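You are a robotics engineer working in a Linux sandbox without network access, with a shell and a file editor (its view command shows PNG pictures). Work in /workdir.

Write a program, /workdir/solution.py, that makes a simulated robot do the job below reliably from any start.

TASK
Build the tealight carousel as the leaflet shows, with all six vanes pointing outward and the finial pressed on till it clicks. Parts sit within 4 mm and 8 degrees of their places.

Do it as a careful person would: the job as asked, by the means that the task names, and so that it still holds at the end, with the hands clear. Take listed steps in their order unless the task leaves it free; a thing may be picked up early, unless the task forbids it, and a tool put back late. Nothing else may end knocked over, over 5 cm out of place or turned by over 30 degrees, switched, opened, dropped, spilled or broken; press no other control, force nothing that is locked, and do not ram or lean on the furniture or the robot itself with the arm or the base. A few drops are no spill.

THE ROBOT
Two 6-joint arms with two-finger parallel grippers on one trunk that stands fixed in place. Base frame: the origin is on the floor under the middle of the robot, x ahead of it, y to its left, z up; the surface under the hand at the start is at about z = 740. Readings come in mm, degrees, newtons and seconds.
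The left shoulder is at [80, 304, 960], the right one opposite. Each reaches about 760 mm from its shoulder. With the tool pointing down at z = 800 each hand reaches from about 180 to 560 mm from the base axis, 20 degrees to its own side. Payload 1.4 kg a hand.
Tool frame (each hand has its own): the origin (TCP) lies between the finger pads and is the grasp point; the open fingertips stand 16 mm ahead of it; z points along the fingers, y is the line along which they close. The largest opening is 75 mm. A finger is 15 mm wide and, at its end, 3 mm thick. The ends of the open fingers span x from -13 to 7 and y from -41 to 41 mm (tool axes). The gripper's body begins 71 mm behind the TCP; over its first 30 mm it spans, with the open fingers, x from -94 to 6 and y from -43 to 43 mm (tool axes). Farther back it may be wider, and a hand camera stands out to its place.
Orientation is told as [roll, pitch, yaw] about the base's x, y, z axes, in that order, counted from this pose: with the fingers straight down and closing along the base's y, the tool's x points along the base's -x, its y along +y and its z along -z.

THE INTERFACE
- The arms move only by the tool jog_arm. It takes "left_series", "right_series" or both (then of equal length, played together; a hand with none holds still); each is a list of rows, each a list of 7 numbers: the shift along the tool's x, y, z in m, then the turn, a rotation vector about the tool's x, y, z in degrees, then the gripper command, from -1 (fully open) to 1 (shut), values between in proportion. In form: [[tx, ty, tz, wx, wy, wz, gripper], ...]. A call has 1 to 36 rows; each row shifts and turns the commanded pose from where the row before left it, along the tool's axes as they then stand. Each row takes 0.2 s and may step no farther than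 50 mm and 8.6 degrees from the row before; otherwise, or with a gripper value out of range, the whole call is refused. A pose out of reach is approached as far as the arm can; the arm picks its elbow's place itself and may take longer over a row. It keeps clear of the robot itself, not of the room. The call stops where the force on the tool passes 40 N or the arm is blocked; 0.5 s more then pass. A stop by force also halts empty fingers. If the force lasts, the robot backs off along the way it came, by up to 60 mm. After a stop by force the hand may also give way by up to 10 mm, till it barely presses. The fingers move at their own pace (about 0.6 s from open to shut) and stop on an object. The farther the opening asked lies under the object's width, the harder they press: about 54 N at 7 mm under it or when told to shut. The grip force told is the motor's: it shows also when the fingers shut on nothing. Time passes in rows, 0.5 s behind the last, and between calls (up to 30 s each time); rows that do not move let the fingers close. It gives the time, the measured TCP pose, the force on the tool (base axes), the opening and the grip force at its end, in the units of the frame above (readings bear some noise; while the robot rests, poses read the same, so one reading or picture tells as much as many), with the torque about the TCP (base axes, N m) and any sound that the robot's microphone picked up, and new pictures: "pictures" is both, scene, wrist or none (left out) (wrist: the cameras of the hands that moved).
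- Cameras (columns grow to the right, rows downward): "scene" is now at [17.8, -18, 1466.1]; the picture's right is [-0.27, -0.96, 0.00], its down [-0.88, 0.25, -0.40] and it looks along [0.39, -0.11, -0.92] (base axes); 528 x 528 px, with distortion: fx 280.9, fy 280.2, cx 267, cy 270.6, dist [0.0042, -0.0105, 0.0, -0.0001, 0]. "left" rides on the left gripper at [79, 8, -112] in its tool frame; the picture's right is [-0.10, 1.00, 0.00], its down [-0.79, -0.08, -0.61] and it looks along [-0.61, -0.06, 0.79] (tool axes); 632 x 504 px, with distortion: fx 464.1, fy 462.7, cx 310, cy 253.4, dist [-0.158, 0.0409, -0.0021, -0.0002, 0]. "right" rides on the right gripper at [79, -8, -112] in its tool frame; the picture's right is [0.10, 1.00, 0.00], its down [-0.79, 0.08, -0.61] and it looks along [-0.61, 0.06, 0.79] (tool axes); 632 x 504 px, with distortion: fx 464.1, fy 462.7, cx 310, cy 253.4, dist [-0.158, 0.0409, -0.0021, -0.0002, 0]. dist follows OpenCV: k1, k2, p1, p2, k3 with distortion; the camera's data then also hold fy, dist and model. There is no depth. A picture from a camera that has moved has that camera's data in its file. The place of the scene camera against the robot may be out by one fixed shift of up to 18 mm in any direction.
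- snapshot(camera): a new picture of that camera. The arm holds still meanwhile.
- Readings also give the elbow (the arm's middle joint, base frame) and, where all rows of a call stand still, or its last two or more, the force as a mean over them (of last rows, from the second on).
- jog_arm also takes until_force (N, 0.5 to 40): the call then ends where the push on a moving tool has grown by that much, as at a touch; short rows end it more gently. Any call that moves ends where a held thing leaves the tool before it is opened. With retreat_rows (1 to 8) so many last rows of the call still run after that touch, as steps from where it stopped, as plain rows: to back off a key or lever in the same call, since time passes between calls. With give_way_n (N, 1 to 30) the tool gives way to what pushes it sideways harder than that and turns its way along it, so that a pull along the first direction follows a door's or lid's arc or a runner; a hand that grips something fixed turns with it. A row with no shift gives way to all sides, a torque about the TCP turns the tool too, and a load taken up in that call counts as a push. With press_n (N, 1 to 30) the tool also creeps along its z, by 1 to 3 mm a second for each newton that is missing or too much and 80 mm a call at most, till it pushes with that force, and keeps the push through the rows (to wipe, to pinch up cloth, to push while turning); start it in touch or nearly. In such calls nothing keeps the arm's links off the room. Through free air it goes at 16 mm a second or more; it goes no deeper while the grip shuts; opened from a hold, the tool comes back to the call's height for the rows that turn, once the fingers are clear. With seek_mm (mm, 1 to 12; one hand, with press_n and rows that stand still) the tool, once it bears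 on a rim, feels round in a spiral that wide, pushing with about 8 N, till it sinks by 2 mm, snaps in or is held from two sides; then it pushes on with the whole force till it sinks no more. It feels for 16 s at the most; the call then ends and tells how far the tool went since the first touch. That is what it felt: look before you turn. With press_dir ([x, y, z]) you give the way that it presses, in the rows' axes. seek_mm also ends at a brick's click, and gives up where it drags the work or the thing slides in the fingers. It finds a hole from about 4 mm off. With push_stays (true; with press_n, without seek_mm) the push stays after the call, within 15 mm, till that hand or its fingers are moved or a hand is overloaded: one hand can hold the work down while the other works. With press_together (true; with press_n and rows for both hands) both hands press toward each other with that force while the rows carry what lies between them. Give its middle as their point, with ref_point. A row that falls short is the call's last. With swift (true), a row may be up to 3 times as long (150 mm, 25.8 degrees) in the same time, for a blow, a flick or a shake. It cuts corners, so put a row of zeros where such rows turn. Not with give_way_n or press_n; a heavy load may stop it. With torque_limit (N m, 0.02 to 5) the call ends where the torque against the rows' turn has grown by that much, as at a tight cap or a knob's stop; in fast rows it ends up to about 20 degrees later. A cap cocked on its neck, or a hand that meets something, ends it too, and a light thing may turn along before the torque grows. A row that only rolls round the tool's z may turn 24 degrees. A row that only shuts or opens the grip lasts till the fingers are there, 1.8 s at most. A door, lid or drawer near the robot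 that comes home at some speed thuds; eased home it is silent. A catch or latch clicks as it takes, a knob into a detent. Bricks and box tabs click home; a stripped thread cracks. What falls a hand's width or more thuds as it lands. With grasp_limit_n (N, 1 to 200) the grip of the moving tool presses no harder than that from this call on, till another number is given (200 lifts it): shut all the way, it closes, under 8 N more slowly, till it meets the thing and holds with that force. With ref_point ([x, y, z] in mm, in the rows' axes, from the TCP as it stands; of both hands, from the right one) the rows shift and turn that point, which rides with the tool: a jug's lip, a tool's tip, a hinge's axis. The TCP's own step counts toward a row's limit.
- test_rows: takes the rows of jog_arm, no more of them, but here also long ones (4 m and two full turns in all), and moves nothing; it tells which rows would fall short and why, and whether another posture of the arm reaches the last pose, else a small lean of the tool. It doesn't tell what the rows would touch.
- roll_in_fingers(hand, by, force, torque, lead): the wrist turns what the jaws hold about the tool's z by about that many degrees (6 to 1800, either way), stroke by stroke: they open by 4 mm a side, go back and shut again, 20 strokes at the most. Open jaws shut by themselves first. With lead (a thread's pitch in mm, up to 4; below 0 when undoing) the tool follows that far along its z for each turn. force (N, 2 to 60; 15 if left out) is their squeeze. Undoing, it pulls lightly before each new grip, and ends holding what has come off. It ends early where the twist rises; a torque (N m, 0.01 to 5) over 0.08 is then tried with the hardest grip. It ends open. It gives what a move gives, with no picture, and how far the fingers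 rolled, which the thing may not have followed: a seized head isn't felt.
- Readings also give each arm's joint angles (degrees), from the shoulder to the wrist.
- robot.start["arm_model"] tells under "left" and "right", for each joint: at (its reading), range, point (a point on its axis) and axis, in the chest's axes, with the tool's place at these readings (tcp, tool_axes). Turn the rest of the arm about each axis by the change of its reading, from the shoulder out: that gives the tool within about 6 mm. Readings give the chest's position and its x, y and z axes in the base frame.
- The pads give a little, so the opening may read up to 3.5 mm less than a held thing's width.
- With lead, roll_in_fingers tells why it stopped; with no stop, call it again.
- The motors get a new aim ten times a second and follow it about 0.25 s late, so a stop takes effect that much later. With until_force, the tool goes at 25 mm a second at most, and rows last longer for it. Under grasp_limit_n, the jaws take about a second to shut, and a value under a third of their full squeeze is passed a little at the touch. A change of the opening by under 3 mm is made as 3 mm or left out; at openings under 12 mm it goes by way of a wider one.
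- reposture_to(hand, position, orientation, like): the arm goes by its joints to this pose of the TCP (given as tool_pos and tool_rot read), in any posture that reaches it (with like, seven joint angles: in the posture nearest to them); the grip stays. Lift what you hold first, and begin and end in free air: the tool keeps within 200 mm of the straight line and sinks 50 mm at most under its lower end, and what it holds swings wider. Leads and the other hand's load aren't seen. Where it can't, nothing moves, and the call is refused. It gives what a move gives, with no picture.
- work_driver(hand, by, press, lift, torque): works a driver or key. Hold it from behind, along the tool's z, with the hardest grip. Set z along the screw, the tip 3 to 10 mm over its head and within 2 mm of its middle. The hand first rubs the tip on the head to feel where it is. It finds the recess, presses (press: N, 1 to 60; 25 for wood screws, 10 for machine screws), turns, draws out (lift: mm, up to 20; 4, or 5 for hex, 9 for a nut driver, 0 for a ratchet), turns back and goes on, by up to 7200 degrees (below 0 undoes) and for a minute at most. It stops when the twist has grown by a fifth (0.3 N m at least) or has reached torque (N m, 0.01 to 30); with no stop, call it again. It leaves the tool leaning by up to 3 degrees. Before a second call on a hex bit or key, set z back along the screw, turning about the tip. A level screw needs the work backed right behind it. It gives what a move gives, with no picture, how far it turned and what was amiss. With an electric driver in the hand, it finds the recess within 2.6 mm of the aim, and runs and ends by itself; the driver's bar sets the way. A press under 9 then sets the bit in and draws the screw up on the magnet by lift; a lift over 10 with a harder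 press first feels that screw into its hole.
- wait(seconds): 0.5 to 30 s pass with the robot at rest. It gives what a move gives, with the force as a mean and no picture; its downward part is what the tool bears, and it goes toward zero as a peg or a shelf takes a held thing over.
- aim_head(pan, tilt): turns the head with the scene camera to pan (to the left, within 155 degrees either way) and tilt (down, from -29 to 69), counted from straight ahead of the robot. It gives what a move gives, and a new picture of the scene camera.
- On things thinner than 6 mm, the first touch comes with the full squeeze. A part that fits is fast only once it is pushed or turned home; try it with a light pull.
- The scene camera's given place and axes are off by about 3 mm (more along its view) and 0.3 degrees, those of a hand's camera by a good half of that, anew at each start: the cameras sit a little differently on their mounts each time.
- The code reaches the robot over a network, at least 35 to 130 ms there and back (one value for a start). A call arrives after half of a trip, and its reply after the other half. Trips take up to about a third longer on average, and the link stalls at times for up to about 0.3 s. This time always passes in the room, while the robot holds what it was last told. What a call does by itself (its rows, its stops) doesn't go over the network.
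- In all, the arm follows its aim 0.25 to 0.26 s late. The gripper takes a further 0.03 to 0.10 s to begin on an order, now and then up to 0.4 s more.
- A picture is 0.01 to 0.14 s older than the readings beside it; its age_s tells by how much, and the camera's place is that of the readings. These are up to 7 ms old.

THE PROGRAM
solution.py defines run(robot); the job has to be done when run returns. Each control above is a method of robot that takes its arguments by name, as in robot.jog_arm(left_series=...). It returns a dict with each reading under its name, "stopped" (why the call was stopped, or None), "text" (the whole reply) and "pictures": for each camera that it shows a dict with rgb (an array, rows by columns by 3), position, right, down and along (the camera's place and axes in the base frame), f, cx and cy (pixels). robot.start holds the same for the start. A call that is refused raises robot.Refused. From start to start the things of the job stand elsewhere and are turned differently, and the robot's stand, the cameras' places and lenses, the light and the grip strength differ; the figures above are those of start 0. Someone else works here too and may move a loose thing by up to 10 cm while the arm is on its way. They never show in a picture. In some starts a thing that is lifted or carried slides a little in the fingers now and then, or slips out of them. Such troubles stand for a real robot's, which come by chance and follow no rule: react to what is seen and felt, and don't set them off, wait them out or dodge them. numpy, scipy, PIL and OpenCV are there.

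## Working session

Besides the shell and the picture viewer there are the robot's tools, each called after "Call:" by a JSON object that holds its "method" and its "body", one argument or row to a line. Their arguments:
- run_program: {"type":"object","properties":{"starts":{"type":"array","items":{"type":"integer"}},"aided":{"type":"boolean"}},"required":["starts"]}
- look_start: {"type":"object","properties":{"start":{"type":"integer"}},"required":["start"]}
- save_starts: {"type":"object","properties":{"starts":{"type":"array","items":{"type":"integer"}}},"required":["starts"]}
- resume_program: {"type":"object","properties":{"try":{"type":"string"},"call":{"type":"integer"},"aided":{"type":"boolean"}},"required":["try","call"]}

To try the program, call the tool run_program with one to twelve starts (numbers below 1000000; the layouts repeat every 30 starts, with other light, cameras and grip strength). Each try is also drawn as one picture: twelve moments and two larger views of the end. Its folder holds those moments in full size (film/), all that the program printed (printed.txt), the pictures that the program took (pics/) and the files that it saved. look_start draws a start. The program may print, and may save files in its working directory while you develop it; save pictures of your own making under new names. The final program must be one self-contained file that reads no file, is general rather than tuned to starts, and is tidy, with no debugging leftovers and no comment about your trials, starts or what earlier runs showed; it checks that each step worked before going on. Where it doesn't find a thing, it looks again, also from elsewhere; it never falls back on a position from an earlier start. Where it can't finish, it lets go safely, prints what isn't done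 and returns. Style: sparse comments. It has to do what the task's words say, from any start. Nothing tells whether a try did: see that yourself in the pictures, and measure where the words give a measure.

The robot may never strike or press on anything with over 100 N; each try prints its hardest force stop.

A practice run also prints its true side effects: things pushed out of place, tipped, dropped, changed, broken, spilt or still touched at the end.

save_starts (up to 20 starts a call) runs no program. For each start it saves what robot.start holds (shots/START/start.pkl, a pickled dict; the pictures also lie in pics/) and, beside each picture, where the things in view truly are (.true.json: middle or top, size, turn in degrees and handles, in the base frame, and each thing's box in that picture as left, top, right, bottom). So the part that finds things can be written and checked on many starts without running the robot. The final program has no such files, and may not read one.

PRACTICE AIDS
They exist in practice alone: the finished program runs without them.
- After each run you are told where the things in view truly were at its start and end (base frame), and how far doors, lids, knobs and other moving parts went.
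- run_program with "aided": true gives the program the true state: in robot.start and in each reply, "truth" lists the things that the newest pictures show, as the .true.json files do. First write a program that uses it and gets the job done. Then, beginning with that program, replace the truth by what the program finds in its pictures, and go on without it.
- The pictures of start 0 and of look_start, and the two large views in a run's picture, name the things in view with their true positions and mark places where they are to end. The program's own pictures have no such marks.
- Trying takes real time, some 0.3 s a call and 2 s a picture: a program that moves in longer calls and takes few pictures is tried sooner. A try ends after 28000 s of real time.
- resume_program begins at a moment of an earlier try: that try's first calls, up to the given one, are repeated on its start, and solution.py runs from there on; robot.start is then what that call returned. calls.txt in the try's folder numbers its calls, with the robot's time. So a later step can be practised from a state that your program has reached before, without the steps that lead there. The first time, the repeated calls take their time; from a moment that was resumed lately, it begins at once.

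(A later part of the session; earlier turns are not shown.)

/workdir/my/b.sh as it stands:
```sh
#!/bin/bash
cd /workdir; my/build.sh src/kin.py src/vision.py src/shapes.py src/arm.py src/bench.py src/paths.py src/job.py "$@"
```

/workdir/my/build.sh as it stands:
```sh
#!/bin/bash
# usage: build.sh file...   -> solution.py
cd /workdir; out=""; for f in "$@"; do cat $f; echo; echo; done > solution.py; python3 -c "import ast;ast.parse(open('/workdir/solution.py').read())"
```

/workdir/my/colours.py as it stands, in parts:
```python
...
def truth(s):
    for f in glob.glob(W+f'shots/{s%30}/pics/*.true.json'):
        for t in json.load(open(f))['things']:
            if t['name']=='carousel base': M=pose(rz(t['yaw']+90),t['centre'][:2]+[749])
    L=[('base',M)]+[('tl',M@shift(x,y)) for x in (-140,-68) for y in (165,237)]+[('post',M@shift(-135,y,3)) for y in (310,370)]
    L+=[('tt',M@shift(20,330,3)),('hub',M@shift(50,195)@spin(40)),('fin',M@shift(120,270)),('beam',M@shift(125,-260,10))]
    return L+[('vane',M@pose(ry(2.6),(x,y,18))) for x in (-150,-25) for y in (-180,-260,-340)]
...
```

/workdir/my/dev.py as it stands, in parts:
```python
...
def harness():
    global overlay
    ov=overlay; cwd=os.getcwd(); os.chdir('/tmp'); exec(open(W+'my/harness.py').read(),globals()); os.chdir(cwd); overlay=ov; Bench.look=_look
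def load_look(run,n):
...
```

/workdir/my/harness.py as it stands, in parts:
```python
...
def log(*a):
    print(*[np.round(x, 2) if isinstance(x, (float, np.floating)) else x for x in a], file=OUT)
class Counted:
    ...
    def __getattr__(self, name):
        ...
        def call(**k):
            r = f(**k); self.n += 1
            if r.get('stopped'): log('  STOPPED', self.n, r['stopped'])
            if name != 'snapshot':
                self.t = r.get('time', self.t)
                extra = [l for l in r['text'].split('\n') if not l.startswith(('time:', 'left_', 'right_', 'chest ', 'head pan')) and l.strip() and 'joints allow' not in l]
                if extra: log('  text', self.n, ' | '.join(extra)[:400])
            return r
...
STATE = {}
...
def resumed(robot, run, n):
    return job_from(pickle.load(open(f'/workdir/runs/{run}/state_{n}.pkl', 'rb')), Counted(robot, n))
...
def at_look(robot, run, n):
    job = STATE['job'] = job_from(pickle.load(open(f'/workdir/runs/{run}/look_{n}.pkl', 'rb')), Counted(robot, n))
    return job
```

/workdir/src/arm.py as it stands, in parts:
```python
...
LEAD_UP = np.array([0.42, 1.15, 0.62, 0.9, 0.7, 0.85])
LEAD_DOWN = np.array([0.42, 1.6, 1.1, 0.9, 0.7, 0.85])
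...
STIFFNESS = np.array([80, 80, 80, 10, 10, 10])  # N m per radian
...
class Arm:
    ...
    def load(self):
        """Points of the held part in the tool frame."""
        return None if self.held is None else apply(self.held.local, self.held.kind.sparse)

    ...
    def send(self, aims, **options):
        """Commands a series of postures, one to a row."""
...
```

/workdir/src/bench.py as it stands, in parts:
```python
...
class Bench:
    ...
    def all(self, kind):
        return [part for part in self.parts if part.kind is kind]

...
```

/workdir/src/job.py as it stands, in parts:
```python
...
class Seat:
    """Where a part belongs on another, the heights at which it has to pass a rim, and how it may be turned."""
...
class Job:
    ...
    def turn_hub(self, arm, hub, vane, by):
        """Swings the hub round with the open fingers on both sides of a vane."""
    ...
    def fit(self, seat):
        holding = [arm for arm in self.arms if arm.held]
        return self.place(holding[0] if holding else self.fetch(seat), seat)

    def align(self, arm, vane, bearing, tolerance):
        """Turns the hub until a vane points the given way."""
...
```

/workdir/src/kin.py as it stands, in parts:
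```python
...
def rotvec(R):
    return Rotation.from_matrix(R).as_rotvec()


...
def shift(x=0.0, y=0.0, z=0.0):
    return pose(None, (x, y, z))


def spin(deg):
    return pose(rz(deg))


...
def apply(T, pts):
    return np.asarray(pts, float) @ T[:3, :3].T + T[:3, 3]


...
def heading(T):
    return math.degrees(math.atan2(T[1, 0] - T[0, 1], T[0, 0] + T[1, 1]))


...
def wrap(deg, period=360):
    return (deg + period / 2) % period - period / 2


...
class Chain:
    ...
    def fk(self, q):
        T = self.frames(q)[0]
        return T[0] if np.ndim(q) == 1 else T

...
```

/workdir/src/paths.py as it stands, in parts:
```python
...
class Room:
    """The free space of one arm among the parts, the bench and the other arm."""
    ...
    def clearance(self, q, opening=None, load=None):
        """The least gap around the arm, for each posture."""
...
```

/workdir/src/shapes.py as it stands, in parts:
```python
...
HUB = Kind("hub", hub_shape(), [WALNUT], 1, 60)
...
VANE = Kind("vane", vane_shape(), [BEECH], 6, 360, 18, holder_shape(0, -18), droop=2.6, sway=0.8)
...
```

View /workdir/my/a.png

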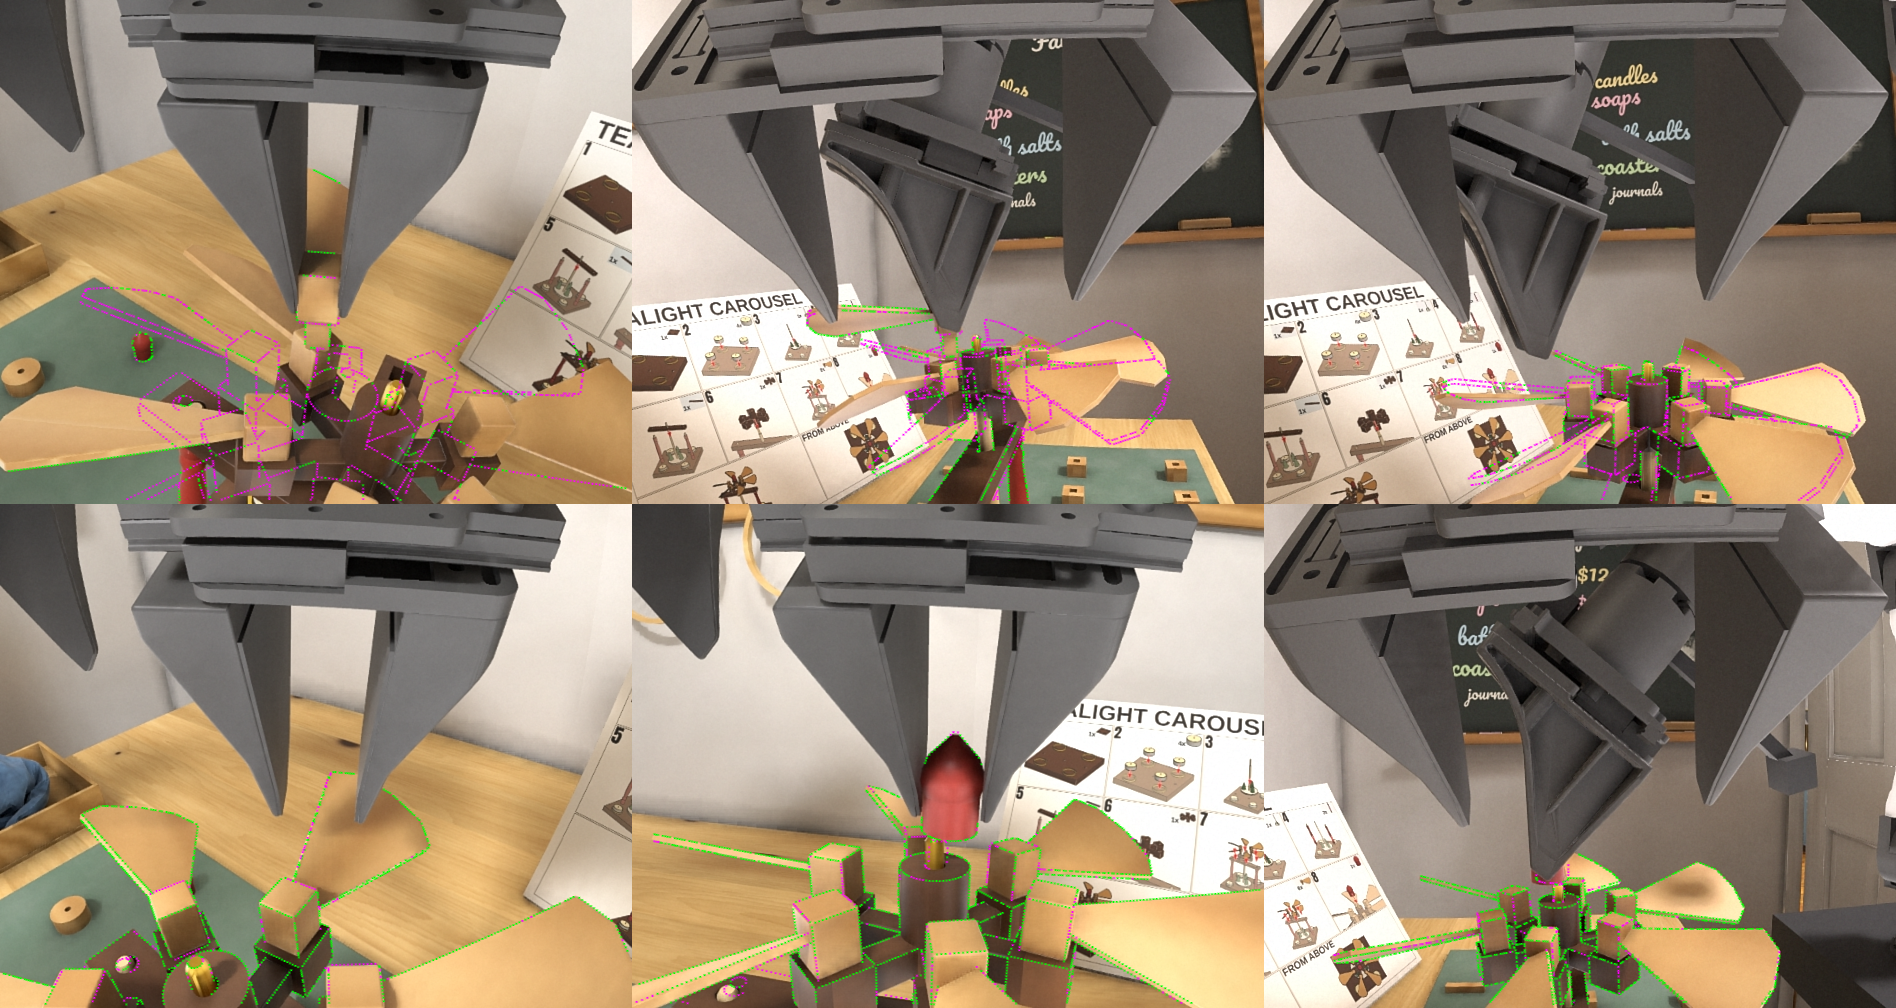

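```bash
cd /workdir && python3 - <<'E'
import re
s=open('my/harness.py').read()
s=s.replace("            if r.get('stopped'):","            if r.get('truth'): self.truth = {**(self.truth or {}), **{t['name']: t for t in r['truth']}}; self.fresh = [t['name'] for t in r['truth']]\n            if r.get('stopped'):")
s+='''
def truly(robot, names=('top beam', 'spoked hub', 'tree turntable')):
    T = robot.truth or {}
    return ' '.join(f"{n.split()[-1][:4]} {np.array(T[n]['centre'][:2])} {T[n]['yaw']}" for n in names if n in T and n in robot.fresh)
'''
open('my/harness.py','w').write(s)
E
cat > my/exp13.py <<'E'
def run(robot):
    job = STATE['job'] = resumed(robot, '018_start50', 582); b = job.bench; arm = job.arms[1]; R = job.robot
    def show(tag):
        R.snapshot(camera='left'); print(tag, R.t, truly(R))
    show('start'); print(R.truth['spoked hub'])
    R.wait(seconds=10); show('wait')
    hub = b.all(HUB)[0]; vane = min((v for v in b.all(VANE) if v.seated), key=lambda v: abs(wrap(heading(v.pose) - 30)))
    line, follow = arm.line, arm.follow
    def traced(f):
        def g(*a, **k):
            f(*a, **k); show(f.__name__)
        return g
    arm.follow = traced(follow)
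    job.turn_hub(arm, hub, vane, -51.5)
    for t in (0.5, 0.5, 1, 2, 4, 8, 16, 30):
        R.wait(seconds=t); show('wait')
E
my/b.sh my/harness.py my/exp13.py
```

```text
(no output)
```

Call:
{"method": "resume_program", "body": {
  "try": "018_start50",
  "call": 582,
  "aided": true
}}

```text
start 50: the program crashed; ended at 1532 s after 14 calls; force stops 0; side effects: none; picture: runs/021_start50/film.png
truly, at the start (base frame, mm): carousel base middle [411.0, -176.0, 763.0], turned -90.0 degrees; tree turntable middle [431.0, 154.0, 871.0], turned -90.0 degrees; tealight middle [271.0, -12.0, 757.0], turned -90.0 degrees; tealight middle [271.0, 60.0, 757.0], turned -90.0 degrees; tealight middle [343.0, -12.0, 757.0], turned -90.0 degrees; tealight middle [343.0, 60.0, 757.0], turned -90.0 degrees; turned post middle [276.0, 133.0, 836.0], turned -90.0 degrees; turned post middle [276.0, 193.0, 836.0], turned -90.0 degrees; top beam middle [537.0, -436.0, 765.0], turned -90.0 degrees; spoked hub middle [461.0, 19.0, 767.0], turned -80.0 degrees; fan vane middle [298.0, -357.0, 769.0], turned 0.0 degrees; fan vane middle [298.0, -437.0, 769.0], turned 0.0 degrees; fan vane middle [299.0, -517.0, 769.0], turned 0.0 degrees; fan vane middle [423.0, -356.0, 769.0], turned 0.0 degrees; fan vane middle [423.0, -436.0, 769.0], turned 0.0 degrees; fan vane middle [424.0, -516.0, 769.0], turned 0.0 degrees
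truly, at the end (base frame, mm): carousel base middle [411.0, -176.0, 763.0], turned -90.0 degrees; tree turntable middle [411.0, -177.0, 876.0], turned -103.0 degrees; tealight middle [477.0, -233.0, 779.0], turned -137.0 degrees; tealight middle [477.0, -121.0, 779.0], turned -82.0 degrees; tealight middle [344.0, -121.0, 779.0], turned -113.0 degrees; turned post middle [411.0, -257.0, 841.0], turned -134.0 degrees; turned post middle [411.0, -97.0, 841.0], turned -134.0 degrees; top beam middle [412.0, -177.0, 917.0], turned -90.0 degrees; spoked hub middle [411.0, -177.0, 967.0], turned -34.0 degrees; fan vane middle [352.0, -136.0, 966.0], turned 146.0 degrees; fan vane middle [417.0, -105.0, 967.0], turned 86.0 degrees; fan vane middle [346.0, -209.0, 966.0], turned -154.0 degrees; fan vane middle [471.0, -219.0, 969.0], turned -34.0 degrees; fan vane middle [423.0, -436.0, 769.0], turned 0.0 degrees; fan vane middle [406.0, -250.0, 967.0], turned -94.0 degrees; finial middle [531.0, 94.0, 764.0], turned -90.0 degrees
start 0 beam [ 412. -177.] -90.0 hub [ 411. -177.] 22.0 turn [ 411. -177.] -101.0
{'name': 'spoked hub', 'centre': [411.0, -177.0, 967.0], 'size': [90.0, 87.0, 36.0], 'yaw': 22.0, 'tilt': 1, 'foot_top_z': [948.0, 986.0]}
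wait 1512.7 beam [ 412. -177.] -90.0 hub [ 411. -177.] 22.0 turn [ 411. -177.] -101.0
follow 1515.3 beam [ 412. -177.] -90.0 hub [ 411. -177.] 22.0 turn [ 411. -177.] -101.0
follow 1519.9 beam [ 412. -177.] -90.0 hub [ 411. -177.] 22.0 turn [ 411. -177.] -101.0
follow 1527.7 beam [ 412. -177.] -90.0 hub [ 410. -179.] -30.0 turn [ 411. -178.] -103.0
follow 1531.7 beam [ 412. -177.] -90.0 hub [ 411. -177.] -34.0 turn [ 411. -177.] -103.0
Traceback (most recent call last):
  File "solution.py", line 1877, in run
    job.turn_hub(arm, hub, vane, -51.5)
    ~~~~~~~~~~~~^^^^^^^^^^^^^^^^^^^^^^^
  File "solution.py", line 1675, in turn_hub
    bench.look(self.arms, {hub: (0.3, 0.3, 0.3, 0.5, 0.5, 10), hub.parent: (0.2, 0.2, 0.2, 0.4, 0.4, 25)})
    ~~~~~~~~~~^^^^^^^^^^^^^^^^^^^^^^^^^^^^^^^^^^^^^^^^^^^^^^^^^^^^^^^^^^^^^^^^^^^^^^^^^^^^^^^^^^^^^^^^^^^^
  File "solution.py", line 1820, in traced_look
    if STATE.get('keep', True): pickle.dump(st, open(f'look_{n}.pkl', 'wb'))
                                ~~~~~~~~~~~^^^^^^^^^^^^^^^^^^^^^^^^^^^^^^^^^
AttributeError: Can't get local object 'run.<locals>.traced.<locals>.g'
```

```bash
cd /workdir && sed -i "s/^    show('start'); print.*/    STATE['keep'] = False/; s/print(tag, R.t, truly(R))/print(tag, R.t, truly(R), [(t['centre'][2], t.get('tilt')) for t in R.snapshot(camera='right')['truth'] + R.snapshot(camera='left')['truth'] if t['name'] == 'fan vane' and t['centre'][2] > 900])/; /R.wait(seconds=10)/d" my/exp13.py && my/b.sh my/harness.py my/exp13.py
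```

```text
(no output)
```

Call:
{"method": "resume_program", "body": {
  "try": "018_start50",
  "call": 582,
  "aided": true
}}

```text
start 50: the program ran to its end; ended at 1596 s after 51 calls; force stops 0; side effects: none; picture: runs/022_start50/film.png
truly, at the start (base frame, mm): carousel base middle [411.0, -176.0, 763.0], turned -90.0 degrees; tree turntable middle [431.0, 154.0, 871.0], turned -90.0 degrees; tealight middle [271.0, -12.0, 757.0], turned -90.0 degrees; tealight middle [271.0, 60.0, 757.0], turned -90.0 degrees; tealight middle [343.0, -12.0, 757.0], turned -90.0 degrees; tealight middle [343.0, 60.0, 757.0], turned -90.0 degrees; turned post middle [276.0, 133.0, 836.0], turned -90.0 degrees; turned post middle [276.0, 193.0, 836.0], turned -90.0 degrees; top beam middle [537.0, -436.0, 765.0], turned -90.0 degrees; spoked hub middle [461.0, 19.0, 767.0], turned -80.0 degrees; fan vane middle [298.0, -357.0, 769.0], turned 0.0 degrees; fan vane middle [298.0, -437.0, 769.0], turned 0.0 degrees; fan vane middle [299.0, -517.0, 769.0], turned 0.0 degrees; fan vane middle [423.0, -356.0, 769.0], turned 0.0 degrees; fan vane middle [423.0, -436.0, 769.0], turned 0.0 degrees; fan vane middle [424.0, -516.0, 769.0], turned 0.0 degrees
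truly, at the end (base frame, mm): carousel base middle [411.0, -176.0, 763.0], turned -90.0 degrees; tree turntable middle [411.0, -177.0, 876.0], turned -103.0 degrees; tealight middle [477.0, -233.0, 779.0], turned -137.0 degrees; tealight middle [477.0, -121.0, 779.0], turned -82.0 degrees; tealight middle [344.0, -121.0, 779.0], turned -113.0 degrees; turned post middle [411.0, -257.0, 841.0], turned -134.0 degrees; turned post middle [411.0, -97.0, 841.0], turned -134.0 degrees; top beam middle [412.0, -177.0, 917.0], turned -90.0 degrees; spoked hub middle [411.0, -177.0, 967.0], turned -33.0 degrees; fan vane middle [351.0, -138.0, 966.0], turned 147.0 degrees; fan vane middle [415.0, -105.0, 967.0], turned 87.0 degrees; fan vane middle [347.0, -210.0, 966.0], turned -153.0 degrees; fan vane middle [472.0, -217.0, 968.0], turned -33.0 degrees; fan vane middle [423.0, -436.0, 769.0], turned 0.0 degrees; fan vane middle [408.0, -250.0, 967.0], turned -93.0 degrees; finial middle [531.0, 94.0, 764.0], turned -90.0 degrees
llow 1504.4 beam [ 412. -177.] -90.0 hub [ 411. -177.] 22.0 turn [ 411. -177.] -101.0 [(967.0, 4), (968.0, 3), (966.0, 4), (968.0, 3), (966.0, 4), (967.0, 4), (968.0, 3), (966.0, 4), (968.0, 3), (966.0, 4)]
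follow 1509.4 beam [ 412. -177.] -90.0 hub [ 411. -177.] 22.0 turn [ 411. -177.] -101.0 [(967.0, 4), (968.0, 3), (966.0, 4), (968.0, 3), (966.0, 4), (967.0, 4), (968.0, 3), (966.0, 4), (968.0, 3), (966.0, 4)]
follow 1517.4 beam [ 412. -177.] -90.0 hub [ 410. -179.] -29.0 turn [ 411. -178.] -103.0 [(967.0, 3), (968.0, 3), (966.0, 4), (968.0, 4), (966.0, 4), (967.0, 3), (968.0, 3), (966.0, 4), (968.0, 4), (966.0, 4)]
follow 1521.6 beam [ 412. -177.] -90.0 hub [ 411. -177.] -33.0 turn [ 411. -177.] -103.0 [(966.0, 4), (967.0, 3), (966.0, 4), (968.0, 4), (967.0, 3), (966.0, 4), (967.0, 3), (966.0, 4), (968.0, 4), (967.0, 3)]
wait 1526.7 beam [ 412. -177.] -90.0 hub [ 411. -177.] -33.0 turn [ 411. -177.] -103.0 [(966.0, 4), (967.0, 3), (966.0, 4), (968.0, 4), (967.0, 3), (966.0, 4), (967.0, 3), (966.0, 4), (968.0, 4), (967.0, 3)]
wait 1528.3 beam [ 412. -177.] -90.0 hub [ 411. -177.] -33.0 turn [ 411. -177.] -103.0 [(966.0, 4), (967.0, 3), (966.0, 4), (968.0, 4), (967.0, 3), (966.0, 4), (967.0, 3), (966.0, 4), (968.0, 4), (967.0, 3)]
wait 1530.3 beam [ 412. -177.] -90.0 hub [ 411. -177.] -33.0 turn [ 411. -177.] -103.0 [(966.0, 4), (967.0, 3), (966.0, 4), (968.0, 4), (967.0, 3), (966.0, 4), (967.0, 3), (966.0, 4), (968.0, 4), (967.0, 3)]
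wait 1533.4 beam [ 412. -177.] -90.0 hub [ 411. -177.] -33.0 turn [ 411. -177.] -103.0 [(966.0, 4), (967.0, 3), (966.0, 4), (968.0, 4), (967.0, 3), (966.0, 4), (967.0, 3), (966.0, 4), (968.0, 4), (967.0, 3)]
wait 1538.4 beam [ 412. -177.] -90.0 hub [ 411. -177.] -33.0 turn [ 411. -177.] -103.0 [(966.0, 4), (967.0, 3), (966.0, 4), (968.0, 4), (967.0, 3), (966.0, 4), (967.0, 3), (966.0, 4), (968.0, 4), (967.0, 3)]
wait 1547.4 beam [ 412. -177.] -90.0 hub [ 411. -177.] -33.0 turn [ 411. -177.] -103.0 [(966.0, 4), (967.0, 3), (966.0, 4), (968.0, 4), (967.0, 3), (966.0, 4), (967.0, 3), (966.0, 4), (968.0, 4), (967.0, 3)]
wait 1564.4 beam [ 412. -177.] -90.0 hub [ 411. -177.] -33.0 turn [ 411. -177.] -103.0 [(966.0, 4), (967.0, 3), (966.0, 4), (968.0, 4), (967.0, 3), (966.0, 4), (967.0, 3), (966.0, 4), (968.0, 4), (967.0, 3)]
wait 1595.5 beam [ 412. -177.] -90.0 hub [ 411. -177.] -33.0 turn [ 411. -177.] -103.0 [(966.0, 4), (967.0, 3), (966.0, 4), (968.0, 4), (967.0, 3), (966.0, 4), (967.0, 3), (966.0, 4), (968.0, 4), (967.0, 3)]
```

```bash
cd /workdir && cat > my/exp13.py <<'E'
def run(robot):
    job = STATE['job'] = resumed(robot, '018_start50', 582); b = job.bench; arm = job.arms[1]; R = job.robot
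    STATE['keep'] = False
    def show(tag):
        R.snapshot(camera='left'); print(tag, R.n, R.t, truly(R))
    hub = b.all(HUB)[0]; vane = min((v for v in b.all(VANE) if v.seated), key=lambda v: abs(wrap(heading(v.pose) - 30)))
    def traced(a):
        f = a.follow
        def g(path, *x, **k):
            room = Room(b, a); P = np.vstack([a.q, path])
            c = np.concatenate([room.clearance(np.linspace(p, q, 12), load=a.load()) for p, q in zip(P, P[1:])])
            f(path, *x, **k); show(f'{a.side} {len(path)} {c.round(0).astype(int).tolist() if len(path) < 5 else c.min()}')
        return g
    for a in job.arms: a.follow = traced(a)
    job.align(arm, vane, -30, 9)
    seat = Seat(VANE, hub, vane.local @ shift(-36) @ spin(60) @ shift(36), [14], (0,))
    job.enter = lambda *a: 1 / 0
    try: job.fit(seat)
    except Exception as e: print(e)
E
my/b.sh my/harness.py my/exp13.py
```

```text
(no output)
```

Call:
{"method": "resume_program", "body": {
  "try": "018_start50",
  "call": 582,
  "aided": true
}}

```text
start 50: the program ran to its end; ended at 1565 s after 32 calls; force stops 0; side effects: carousel vane5 is still touched; picture: runs/023_start50/film.png
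truly, at the start (base frame, mm): carousel base middle [411.0, -176.0, 763.0], turned -90.0 degrees; tree turntable middle [431.0, 154.0, 871.0], turned -90.0 degrees; tealight middle [271.0, -12.0, 757.0], turned -90.0 degrees; tealight middle [271.0, 60.0, 757.0], turned -90.0 degrees; tealight middle [343.0, -12.0, 757.0], turned -90.0 degrees; tealight middle [343.0, 60.0, 757.0], turned -90.0 degrees; turned post middle [276.0, 133.0, 836.0], turned -90.0 degrees; turned post middle [276.0, 193.0, 836.0], turned -90.0 degrees; top beam middle [537.0, -436.0, 765.0], turned -90.0 degrees; spoked hub middle [461.0, 19.0, 767.0], turned -80.0 degrees; fan vane middle [298.0, -357.0, 769.0], turned 0.0 degrees; fan vane middle [298.0, -437.0, 769.0], turned 0.0 degrees; fan vane middle [299.0, -517.0, 769.0], turned 0.0 degrees; fan vane middle [423.0, -356.0, 769.0], turned 0.0 degrees; fan vane middle [423.0, -436.0, 769.0], turned 0.0 degrees; fan vane middle [424.0, -516.0, 769.0], turned 0.0 degrees
truly, at the end (base frame, mm): carousel base middle [411.0, -176.0, 763.0], turned -90.0 degrees; tree turntable middle [411.0, -177.0, 876.0], turned -103.0 degrees; tealight middle [477.0, -233.0, 779.0], turned -137.0 degrees; tealight middle [477.0, -121.0, 779.0], turned -82.0 degrees; turned post middle [411.0, -257.0, 841.0], turned -134.0 degrees; turned post middle [411.0, -97.0, 841.0], turned -134.0 degrees; top beam middle [412.0, -177.0, 917.0], turned -90.0 degrees; spoked hub middle [411.0, -177.0, 967.0], turned -37.0 degrees; fan vane middle [353.0, -133.0, 966.0], turned 143.0 degrees; fan vane middle [420.0, -105.0, 968.0], turned 83.0 degrees; fan vane middle [345.0, -205.0, 965.0], turned -157.0 degrees; fan vane middle [469.0, -220.0, 968.0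], turned -37.0 degrees; fan vane middle [469.0, -149.0, 1011.0], turned 28.0 degrees; fan vane middle [403.0, -249.0, 966.0], turned -97.0 degrees; finial middle [531.0, 94.0, 764.0], turned -90.0 degrees; carousel board middle [401.0, -176.0, 753.0], turned -90.0 degrees
right 1 [20, 21, 21, 21, 20, 19, 19, 18, 17, 17, 16, 16] 585 1504.4 beam [ 412. -177.] -90.0 hub [ 411. -177.] 22.0 turn [ 411. -177.] -101.0
right 2 [16, 14, 13, 12, 11, 10, 9, 8, 7, 6, 5, 4, 4, 4, 4, 4, 4, 4, 4, 4, 4, 4, 4, 4] 587 1509.0 beam [ 412. -177.] -90.0 hub [ 411. -177.] 22.0 turn [ 411. -177.] -101.0
right 6 -48.85120346869812 589 1516.8 beam [ 411. -178.] -90.0 hub [ 410. -179.] -28.0 turn [ 411. -178.] -103.0
right 2 [-49, -48, -48, -47, -47, -47, -46, -46, -45, -45, -44, -44, -44, -44, -43, -43, -42, -41, -41, -40, -40, -40, -40, -39] 591 1520.8 beam [ 412. -177.] -90.0 hub [ 411. -177.] -32.0 turn [ 411. -177.] -103.0
right 1 [-42, -19, 0, 0, 10, 0, -3, 15, 39, 64, 58, 45] 596 1530.7 beam [ 412. -177.] -90.0 hub [ 411. -177.] -37.0 turn [ 411. -177.] -103.0
right 2 [47, 45, 43, 42, 40, 39, 37, 36, 34, 33, 31, 30, 30, 28, 27, 25, 24, 22, 21, 20, 19, 18, 16, 15] 599 1534.4 beam [ 412. -177.] -90.0 hub [ 411. -177.] -37.0 turn [ 411. -177.] -103.0
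right 2 [-1, 0, 0, 1, 3, 2, 1, 0, 0, 2, 3, 5, 5, 7, 9, 11, 12, 14, 16, 18, 20, 21, 23, 25] 605 1544.0 beam [ 412. -177.] -90.0 hub [ 411. -177.] -37.0 turn [ 411. -177.] -103.0
left 1 [50, 47, 69, 143, 137, 139, 141, 139, 128, 121, 116, 114] 608 1550.4 beam [ 412. -177.] -90.0 hub [ 411. -177.] -37.0 turn [ 411. -177.] -103.0
right 3 [25, 41, 57, 77, 64, 55, 47, 44, 47, 43, 38, 32, 32, 27, 27, 30, 34, 33, 32, 29, 26, 28, 32, 37, 37, 35, 33, 32, 30, 28, 27, 26, 25, 24, 23, 22] 610 1557.2 beam [ 412. -177.] -90.0 hub [ 411. -177.] -37.0 turn [ 411. -177.] -103.0
left 1 [112, 113, 117, 124, 133, 139, 140, 136, 125, 94, 61, 47] 612 1563.9 beam [ 412. -177.] -90.0 hub [ 411. -177.] -37.0 turn [ 411. -177.] -103.0
division by zero
```

```bash
cd /workdir && cat > my/exp13.py <<'E'
def run(robot):
    job = at_look(robot, '018_start50', 545); b = job.bench; arm = job.arms[1]; R = job.robot
    arm.line(shift(z=40) @ arm.pose)
    q0 = arm.q.copy(); rows = []
    base = arm.aim.copy()
    for offs in list(np.arange(0, 1.81, 0.1)) + list(np.arange(1.8, -1.81, -0.1)):
        arm.send([base + offs * (LEAD_UP + LEAD_DOWN) / 2] * 2)
        log(f'{offs:5.2f}', 'dq', arm.q - q0, 'ahead', arm.aim - arm.q)
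    for k in range(3):
        R.wait(seconds=3); arm.send([arm.aim]); log('wait ', 'dq', arm.q - q0, 'ahead', arm.aim - arm.q)
E
my/b.sh my/harness.py my/exp13.py
```

```text
(no output)
```

Call:
{"method": "resume_program", "body": {
  "try": "018_start50",
  "call": 545,
  "aided": true
}}

```text
start 50: the program ran to its end; ended at 1484 s after 63 calls; force stops 0; side effects: carousel vane4 is still touched; picture: runs/024_start50/film.png
truly, at the start (base frame, mm): carousel base middle [411.0, -176.0, 763.0], turned -90.0 degrees; tree turntable middle [431.0, 154.0, 871.0], turned -90.0 degrees; tealight middle [271.0, -12.0, 757.0], turned -90.0 degrees; tealight middle [271.0, 60.0, 757.0], turned -90.0 degrees; tealight middle [343.0, -12.0, 757.0], turned -90.0 degrees; tealight middle [343.0, 60.0, 757.0], turned -90.0 degrees; turned post middle [276.0, 133.0, 836.0], turned -90.0 degrees; turned post middle [276.0, 193.0, 836.0], turned -90.0 degrees; top beam middle [537.0, -436.0, 765.0], turned -90.0 degrees; spoked hub middle [461.0, 19.0, 767.0], turned -80.0 degrees; fan vane middle [298.0, -357.0, 769.0], turned 0.0 degrees; fan vane middle [298.0, -437.0, 769.0], turned 0.0 degrees; fan vane middle [299.0, -517.0, 769.0], turned 0.0 degrees; fan vane middle [423.0, -356.0, 769.0], turned 0.0 degrees; fan vane middle [423.0, -436.0, 769.0], turned 0.0 degrees; fan vane middle [424.0, -516.0, 769.0], turned 0.0 degrees
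truly, at the end (base frame, mm): carousel base middle [411.0, -176.0, 763.0], turned -90.0 degrees; tree turntable middle [408.0, -185.0, 877.0], turned -101.0 degrees; tealight middle [477.0, -233.0, 779.0], turned -137.0 degrees; tealight middle [477.0, -121.0, 779.0], turned -82.0 degrees; tealight middle [344.0, -121.0, 779.0], turned -113.0 degrees; turned post middle [409.0, -262.0, 841.0], turned -135.0 degrees; turned post middle [409.0, -102.0, 841.0], turned -134.0 degrees; top beam middle [407.0, -188.0, 918.0], turned -90.0 degrees; spoked hub middle [405.0, -193.0, 967.0], turned 25.0 degrees; fan vane middle [339.0, -224.0, 961.0], turned -155.0 degrees; fan vane middle [345.0, -152.0, 968.0], turned 145.0 degrees; fan vane middle [399.0, -265.0, 960.0], turned -94.0 degrees; fan vane middle [473.0, -173.0, 1058.0], turned 24.0 degrees; fan vane middle [423.0, -436.0, 769.0], turned 0.0 degrees; fan vane middle [464.0, -234.0, 967.0], turned -34.0 degrees; finial middle [531.0, 94.0, 764.0], turned -90.0 degrees
```

```bash
cd /workdir && cat runs/024_start50/out.txt
```

```text
 0.00 dq [ 0.    0.01 -0.03  0.02  0.    0.  ] ahead [ 0.02  0.53 -0.43  0.06  0.05 -0.  ]
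 0.10 dq [-0.02  0.   -0.03  0.03 -0.01 -0.01] ahead [ 0.08  0.67 -0.35  0.15  0.12  0.1 ]
 0.20 dq [ 0.03  0.05 -0.07  0.11  0.03  0.02] ahead [ 0.07  0.76 -0.22  0.15  0.16  0.15]
 0.30 dq [ 0.1   0.03 -0.03  0.09  0.06  0.09] ahead [ 0.05  0.93 -0.17  0.26  0.2   0.17]
 0.40 dq [ 0.12  0.05 -0.04  0.17  0.08  0.1 ] ahead [ 0.07  1.04 -0.08  0.27  0.25  0.24]
 0.50 dq [ 0.14  0.03 -0.02  0.17  0.09  0.11] ahead [ 0.09  1.2  -0.02  0.37  0.31  0.31]
 0.60 dq [ 0.12  0.49 -0.14  0.55  0.07  0.05] ahead [0.15 0.87 0.2  0.08 0.4  0.46]
 0.70 dq [ 0.14  0.48 -0.15  0.56  0.07  0.07] ahead [0.18 1.02 0.29 0.15 0.46 0.53]
 0.80 dq [ 0.17  0.92 -0.2   1.08  0.1   0.04] ahead [ 0.19  0.72  0.43 -0.28  0.51  0.64]
 0.90 dq [ 0.17  0.92 -0.2   1.08  0.1   0.04] ahead [ 0.23  0.86  0.51 -0.19  0.58  0.73]
 1.00 dq [ 0.17  0.93 -0.22  1.1   0.38  0.41] ahead [ 0.27  0.98  0.62 -0.12  0.37  0.44]
 1.10 dq [ 0.32  1.   -0.21  1.1   0.45  0.55] ahead [ 0.16  1.05  0.69 -0.03  0.36  0.39]
 1.20 dq [ 0.34  1.   -0.18  1.07  0.46  0.56] ahead [0.18 1.19 0.75 0.09 0.43 0.46]
 1.30 dq [ 0.33  1.16 -0.08  1.01  0.48  0.54] ahead [0.24 1.17 0.73 0.24 0.48 0.57]
 1.40 dq [ 0.36  1.14 -0.06  1.    0.49  0.57] ahead [0.24 1.32 0.8  0.34 0.53 0.62]
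 1.50 dq [0.34 1.18 0.04 1.07 0.45 0.63] ahead [0.31 1.42 0.79 0.37 0.65 0.64]
 1.60 dq [0.45 1.62 0.13 1.22 0.41 0.78] ahead [0.25 1.12 0.78 0.3  0.75 0.58]
 1.70 dq [0.7  1.59 0.23 1.17 0.98 0.92] ahead [0.04 1.29 0.77 0.44 0.26 0.52]
 1.80 dq [0.72 1.94 0.15 1.69 1.02 1.  ] ahead [0.05 1.07 0.94 0.01 0.29 0.53]
 1.80 dq [0.7  1.94 0.16 1.7  0.91 0.98] ahead [0.08 1.07 0.93 0.   0.4  0.55]
 1.70 dq [0.64 2.   0.06 1.85 0.9  0.92] ahead [ 0.09  0.87  0.94 -0.23  0.34  0.52]
 1.60 dq [0.58 1.89 0.19 1.71 0.9  0.96] ahead [ 0.12  0.84  0.72 -0.19  0.27  0.4 ]
 1.50 dq [0.64 1.89 0.18 1.74 0.89 0.92] ahead [ 0.01  0.71  0.65 -0.31  0.21  0.35]
 1.40 dq [0.61 1.89 0.18 1.73 0.91 0.99] ahead [-0.    0.58  0.56 -0.39  0.11  0.2 ]
 1.30 dq [0.61 1.89 0.15 1.75 0.91 0.99] ahead [-0.05  0.43  0.51 -0.5   0.04  0.11]
 1.20 dq [0.64 1.93 0.06 1.82 0.88 0.92] ahead [-0.11  0.26  0.51 -0.66  0.    0.1 ]
 1.10 dq [0.61 1.9  0.09 1.8  0.91 0.99] ahead [-0.13  0.15  0.39 -0.73 -0.1  -0.06]
 1.00 dq [ 0.53  1.99 -0.1   1.91  0.88  0.92] ahead [-0.09 -0.08  0.49 -0.93 -0.14 -0.07]
 0.90 dq [0.4  1.91 0.03 1.77 0.86 0.89] ahead [-0.   -0.13  0.28 -0.88 -0.18 -0.13]
 0.80 dq [0.53 1.9  0.03 1.79 0.87 0.92] ahead [-0.17 -0.26  0.2  -0.98 -0.26 -0.24]
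 0.70 dq [ 0.55  1.89 -0.04  1.67  0.82  0.86] ahead [-0.24 -0.39  0.18 -0.96 -0.28 -0.26]
 0.60 dq [ 0.6   1.91 -0.06  1.67  0.84  0.9 ] ahead [-0.33 -0.54  0.11 -1.04 -0.37 -0.39]
 0.50 dq [0.51 1.82 0.02 1.57 0.83 0.92] ahead [-0.28 -0.6  -0.05 -1.03 -0.44 -0.49]
 0.40 dq [ 0.5   1.86 -0.09  1.65  0.82  0.9 ] ahead [-0.31 -0.77 -0.03 -1.21 -0.5  -0.56]
 0.30 dq [ 0.35  1.86 -0.14  1.6   0.8   0.86] ahead [-0.2  -0.91 -0.06 -1.25 -0.54 -0.61]
 0.20 dq [ 0.34  1.78 -0.11  1.46  0.77  0.86] ahead [-0.24 -0.97 -0.18 -1.19 -0.58 -0.69]
 0.10 dq [ 0.28  1.89 -0.43  1.58  0.64  0.81] ahead [-0.22 -1.21  0.05 -1.41 -0.52 -0.73]
-0.00 dq [ 0.33  1.68 -0.42  1.17  0.69  0.88] ahead [-0.3  -1.14 -0.04 -1.09 -0.64 -0.89]
-0.10 dq [ 0.32  1.61 -0.36  1.08  0.67  0.88] ahead [-0.34 -1.21 -0.19 -1.08 -0.7  -0.97]
-0.20 dq [ 0.27  1.12 -0.45  0.76  0.61  0.79] ahead [-0.33 -0.86 -0.19 -0.86 -0.71 -0.96]
-0.30 dq [ 0.25  1.15 -0.5   0.79  0.6   0.78] ahead [-0.36 -1.02 -0.22 -0.98 -0.77 -1.03]
-0.40 dq [-0.04  1.07 -0.49  0.77  0.17  0.33] ahead [-0.11 -1.08 -0.32 -1.04 -0.41 -0.67]
-0.50 dq [ 0.    1.13 -0.78  0.79  0.22  0.3 ] ahead [-0.19 -1.28 -0.12 -1.16 -0.53 -0.72]
-0.60 dq [-0.06  0.66 -0.74  0.33  0.09  0.29] ahead [-0.18 -0.95 -0.24 -0.79 -0.46 -0.8 ]
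-0.70 dq [-0.06  0.69 -0.8   0.36  0.09  0.29] ahead [-0.21 -1.11 -0.26 -0.91 -0.53 -0.89]
-0.80 dq [-0.    0.6  -0.76  0.29  0.2   0.35] ahead [-0.31 -1.16 -0.39 -0.93 -0.72 -1.03]
-0.90 dq [-0.08  0.5  -0.91  0.34 -0.15 -0.07] ahead [-0.28 -1.2  -0.32 -1.06 -0.44 -0.7 ]
-1.00 dq [-0.18  0.39 -0.82  0.27 -0.21 -0.16] ahead [-0.22 -1.23 -0.5  -1.09 -0.45 -0.7 ]
-1.10 dq [-0.21  0.45 -1.27  0.28 -0.21 -0.24] ahead [-0.24 -1.42 -0.13 -1.19 -0.51 -0.7 ]
-1.20 dq [-0.32 -0.06 -1.25  0.27 -0.28 -0.21] ahead [-0.17 -1.05 -0.24 -1.26 -0.51 -0.81]
-1.30 dq [-0.3  -0.21 -1.24  0.2  -0.3  -0.18] ahead [-0.23 -1.04 -0.34 -1.29 -0.56 -0.92]
-1.40 dq [-0.37 -0.31 -1.36  0.25 -0.46 -0.24] ahead [-0.2  -1.07 -0.31 -1.42 -0.47 -0.95]
-1.50 dq [-0.32 -0.31 -1.61  0.32 -0.36 -0.53] ahead [-0.28 -1.21 -0.14 -1.58 -0.65 -0.74]
-1.60 dq [-0.37 -0.47 -2.01  0.1  -0.53 -0.6 ] ahead [-0.28 -1.19  0.17 -1.46 -0.54 -0.76]
-1.70 dq [-0.49 -1.2  -1.92 -0.55 -0.67 -0.61] ahead [-0.2  -0.6  -0.   -0.89 -0.48 -0.84]
-1.80 dq [-0.46 -1.18 -1.96 -0.55 -0.6  -0.5 ] ahead [-0.27 -0.76 -0.05 -0.98 -0.61 -1.03]
wait  dq [-0.49 -1.17 -2.12 -0.49 -0.68 -0.6 ] ahead [-0.24 -0.77  0.11 -1.04 -0.53 -0.93]
wait  dq [-0.5  -1.21 -2.15 -0.52 -0.7  -0.6 ] ahead [-0.23 -0.73  0.14 -1.02 -0.51 -0.93]
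wait  dq [-0.51 -1.26 -2.15 -0.57 -0.72 -0.6 ] ahead [-0.22 -0.68  0.14 -0.97 -0.49 -0.93]
```

```bash
cd /workdir && cat > my/exp13.py <<'E'
def jac(arm, point=np.zeros(3)):
    q = arm.q; T = arm.chain.fk(q); Ts = arm.chain.fk(q + 0.01 * np.eye(6))
    return np.array([np.r_[(apply(t, point) - apply(T, point)) / 1000, rotvec(t[:3, :3] @ T[:3, :3].T)] for t in Ts]).T / math.radians(0.01)
def tau(arm):
    return np.degrees(-jac(arm).T @ np.r_[arm.force, arm.reply['right_ft_torque']] / STIFFNESS)
def run(robot):
    job = at_look(robot, '018_start50', 545); b = job.bench; arm = job.arms[1]; R = job.robot
    arm.line(shift(z=40) @ arm.pose)
    for j in (1, 3, 0):
        q0 = arm.q.copy(); base = arm.aim.copy(); e = np.eye(6)[j]; log('joint', j)
        for offs in list(np.arange(0, 2.01, 0.125)):
            arm.send([base + e * offs * (LEAD_UP + LEAD_DOWN) / 2] * 4)
            jr = np.array(arm.reply['right_joint angles'])[[0, 1, 3, 4, 5, 6]]
            log(f'{offs:5.2f}', 'dq', arm.q - q0, 'ahead', (arm.aim - arm.q)[j].round(2), 'tau', tau(arm), jr[j])
E
my/b.sh my/harness.py my/exp13.py
```

```text
(no output)
```

Call:
{"method": "resume_program", "body": {
  "try": "018_start50",
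  "call": 545,
  "aided": true
}}

```text
start 50: the program ran to its end; ended at 1486 s after 52 calls; force stops 0; side effects: carousel vane4 is still touched; picture: runs/025_start50/film.png
truly, at the start (base frame, mm): carousel base middle [411.0, -176.0, 763.0], turned -90.0 degrees; tree turntable middle [431.0, 154.0, 871.0], turned -90.0 degrees; tealight middle [271.0, -12.0, 757.0], turned -90.0 degrees; tealight middle [271.0, 60.0, 757.0], turned -90.0 degrees; tealight middle [343.0, -12.0, 757.0], turned -90.0 degrees; tealight middle [343.0, 60.0, 757.0], turned -90.0 degrees; turned post middle [276.0, 133.0, 836.0], turned -90.0 degrees; turned post middle [276.0, 193.0, 836.0], turned -90.0 degrees; top beam middle [537.0, -436.0, 765.0], turned -90.0 degrees; spoked hub middle [461.0, 19.0, 767.0], turned -80.0 degrees; fan vane middle [298.0, -357.0, 769.0], turned 0.0 degrees; fan vane middle [298.0, -437.0, 769.0], turned 0.0 degrees; fan vane middle [299.0, -517.0, 769.0], turned 0.0 degrees; fan vane middle [423.0, -356.0, 769.0], turned 0.0 degrees; fan vane middle [423.0, -436.0, 769.0], turned 0.0 degrees; fan vane middle [424.0, -516.0, 769.0], turned 0.0 degrees
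truly, at the end (base frame, mm): carousel base middle [411.0, -176.0, 763.0], turned -90.0 degrees; tree turntable middle [408.0, -185.0, 877.0], turned -101.0 degrees; tealight middle [477.0, -233.0, 779.0], turned -137.0 degrees; tealight middle [477.0, -121.0, 779.0], turned -82.0 degrees; tealight middle [344.0, -121.0, 779.0], turned -113.0 degrees; turned post middle [409.0, -262.0, 841.0], turned -135.0 degrees; turned post middle [409.0, -102.0, 841.0], turned -134.0 degrees; top beam middle [407.0, -188.0, 918.0], turned -90.0 degrees; spoked hub middle [405.0, -193.0, 967.0], turned 25.0 degrees; fan vane middle [339.0, -224.0, 961.0], turned -155.0 degrees; fan vane middle [345.0, -152.0, 968.0], turned 145.0 degrees; fan vane middle [399.0, -265.0, 960.0], turned -94.0 degrees; fan vane middle [464.0, -174.0, 1020.0], turned 23.0 degrees; fan vane middle [423.0, -436.0, 769.0], turned 0.0 degrees; fan vane middle [464.0, -234.0, 967.0], turned -34.0 degrees; finial middle [531.0, 94.0, 764.0], turned -90.0 degrees
```

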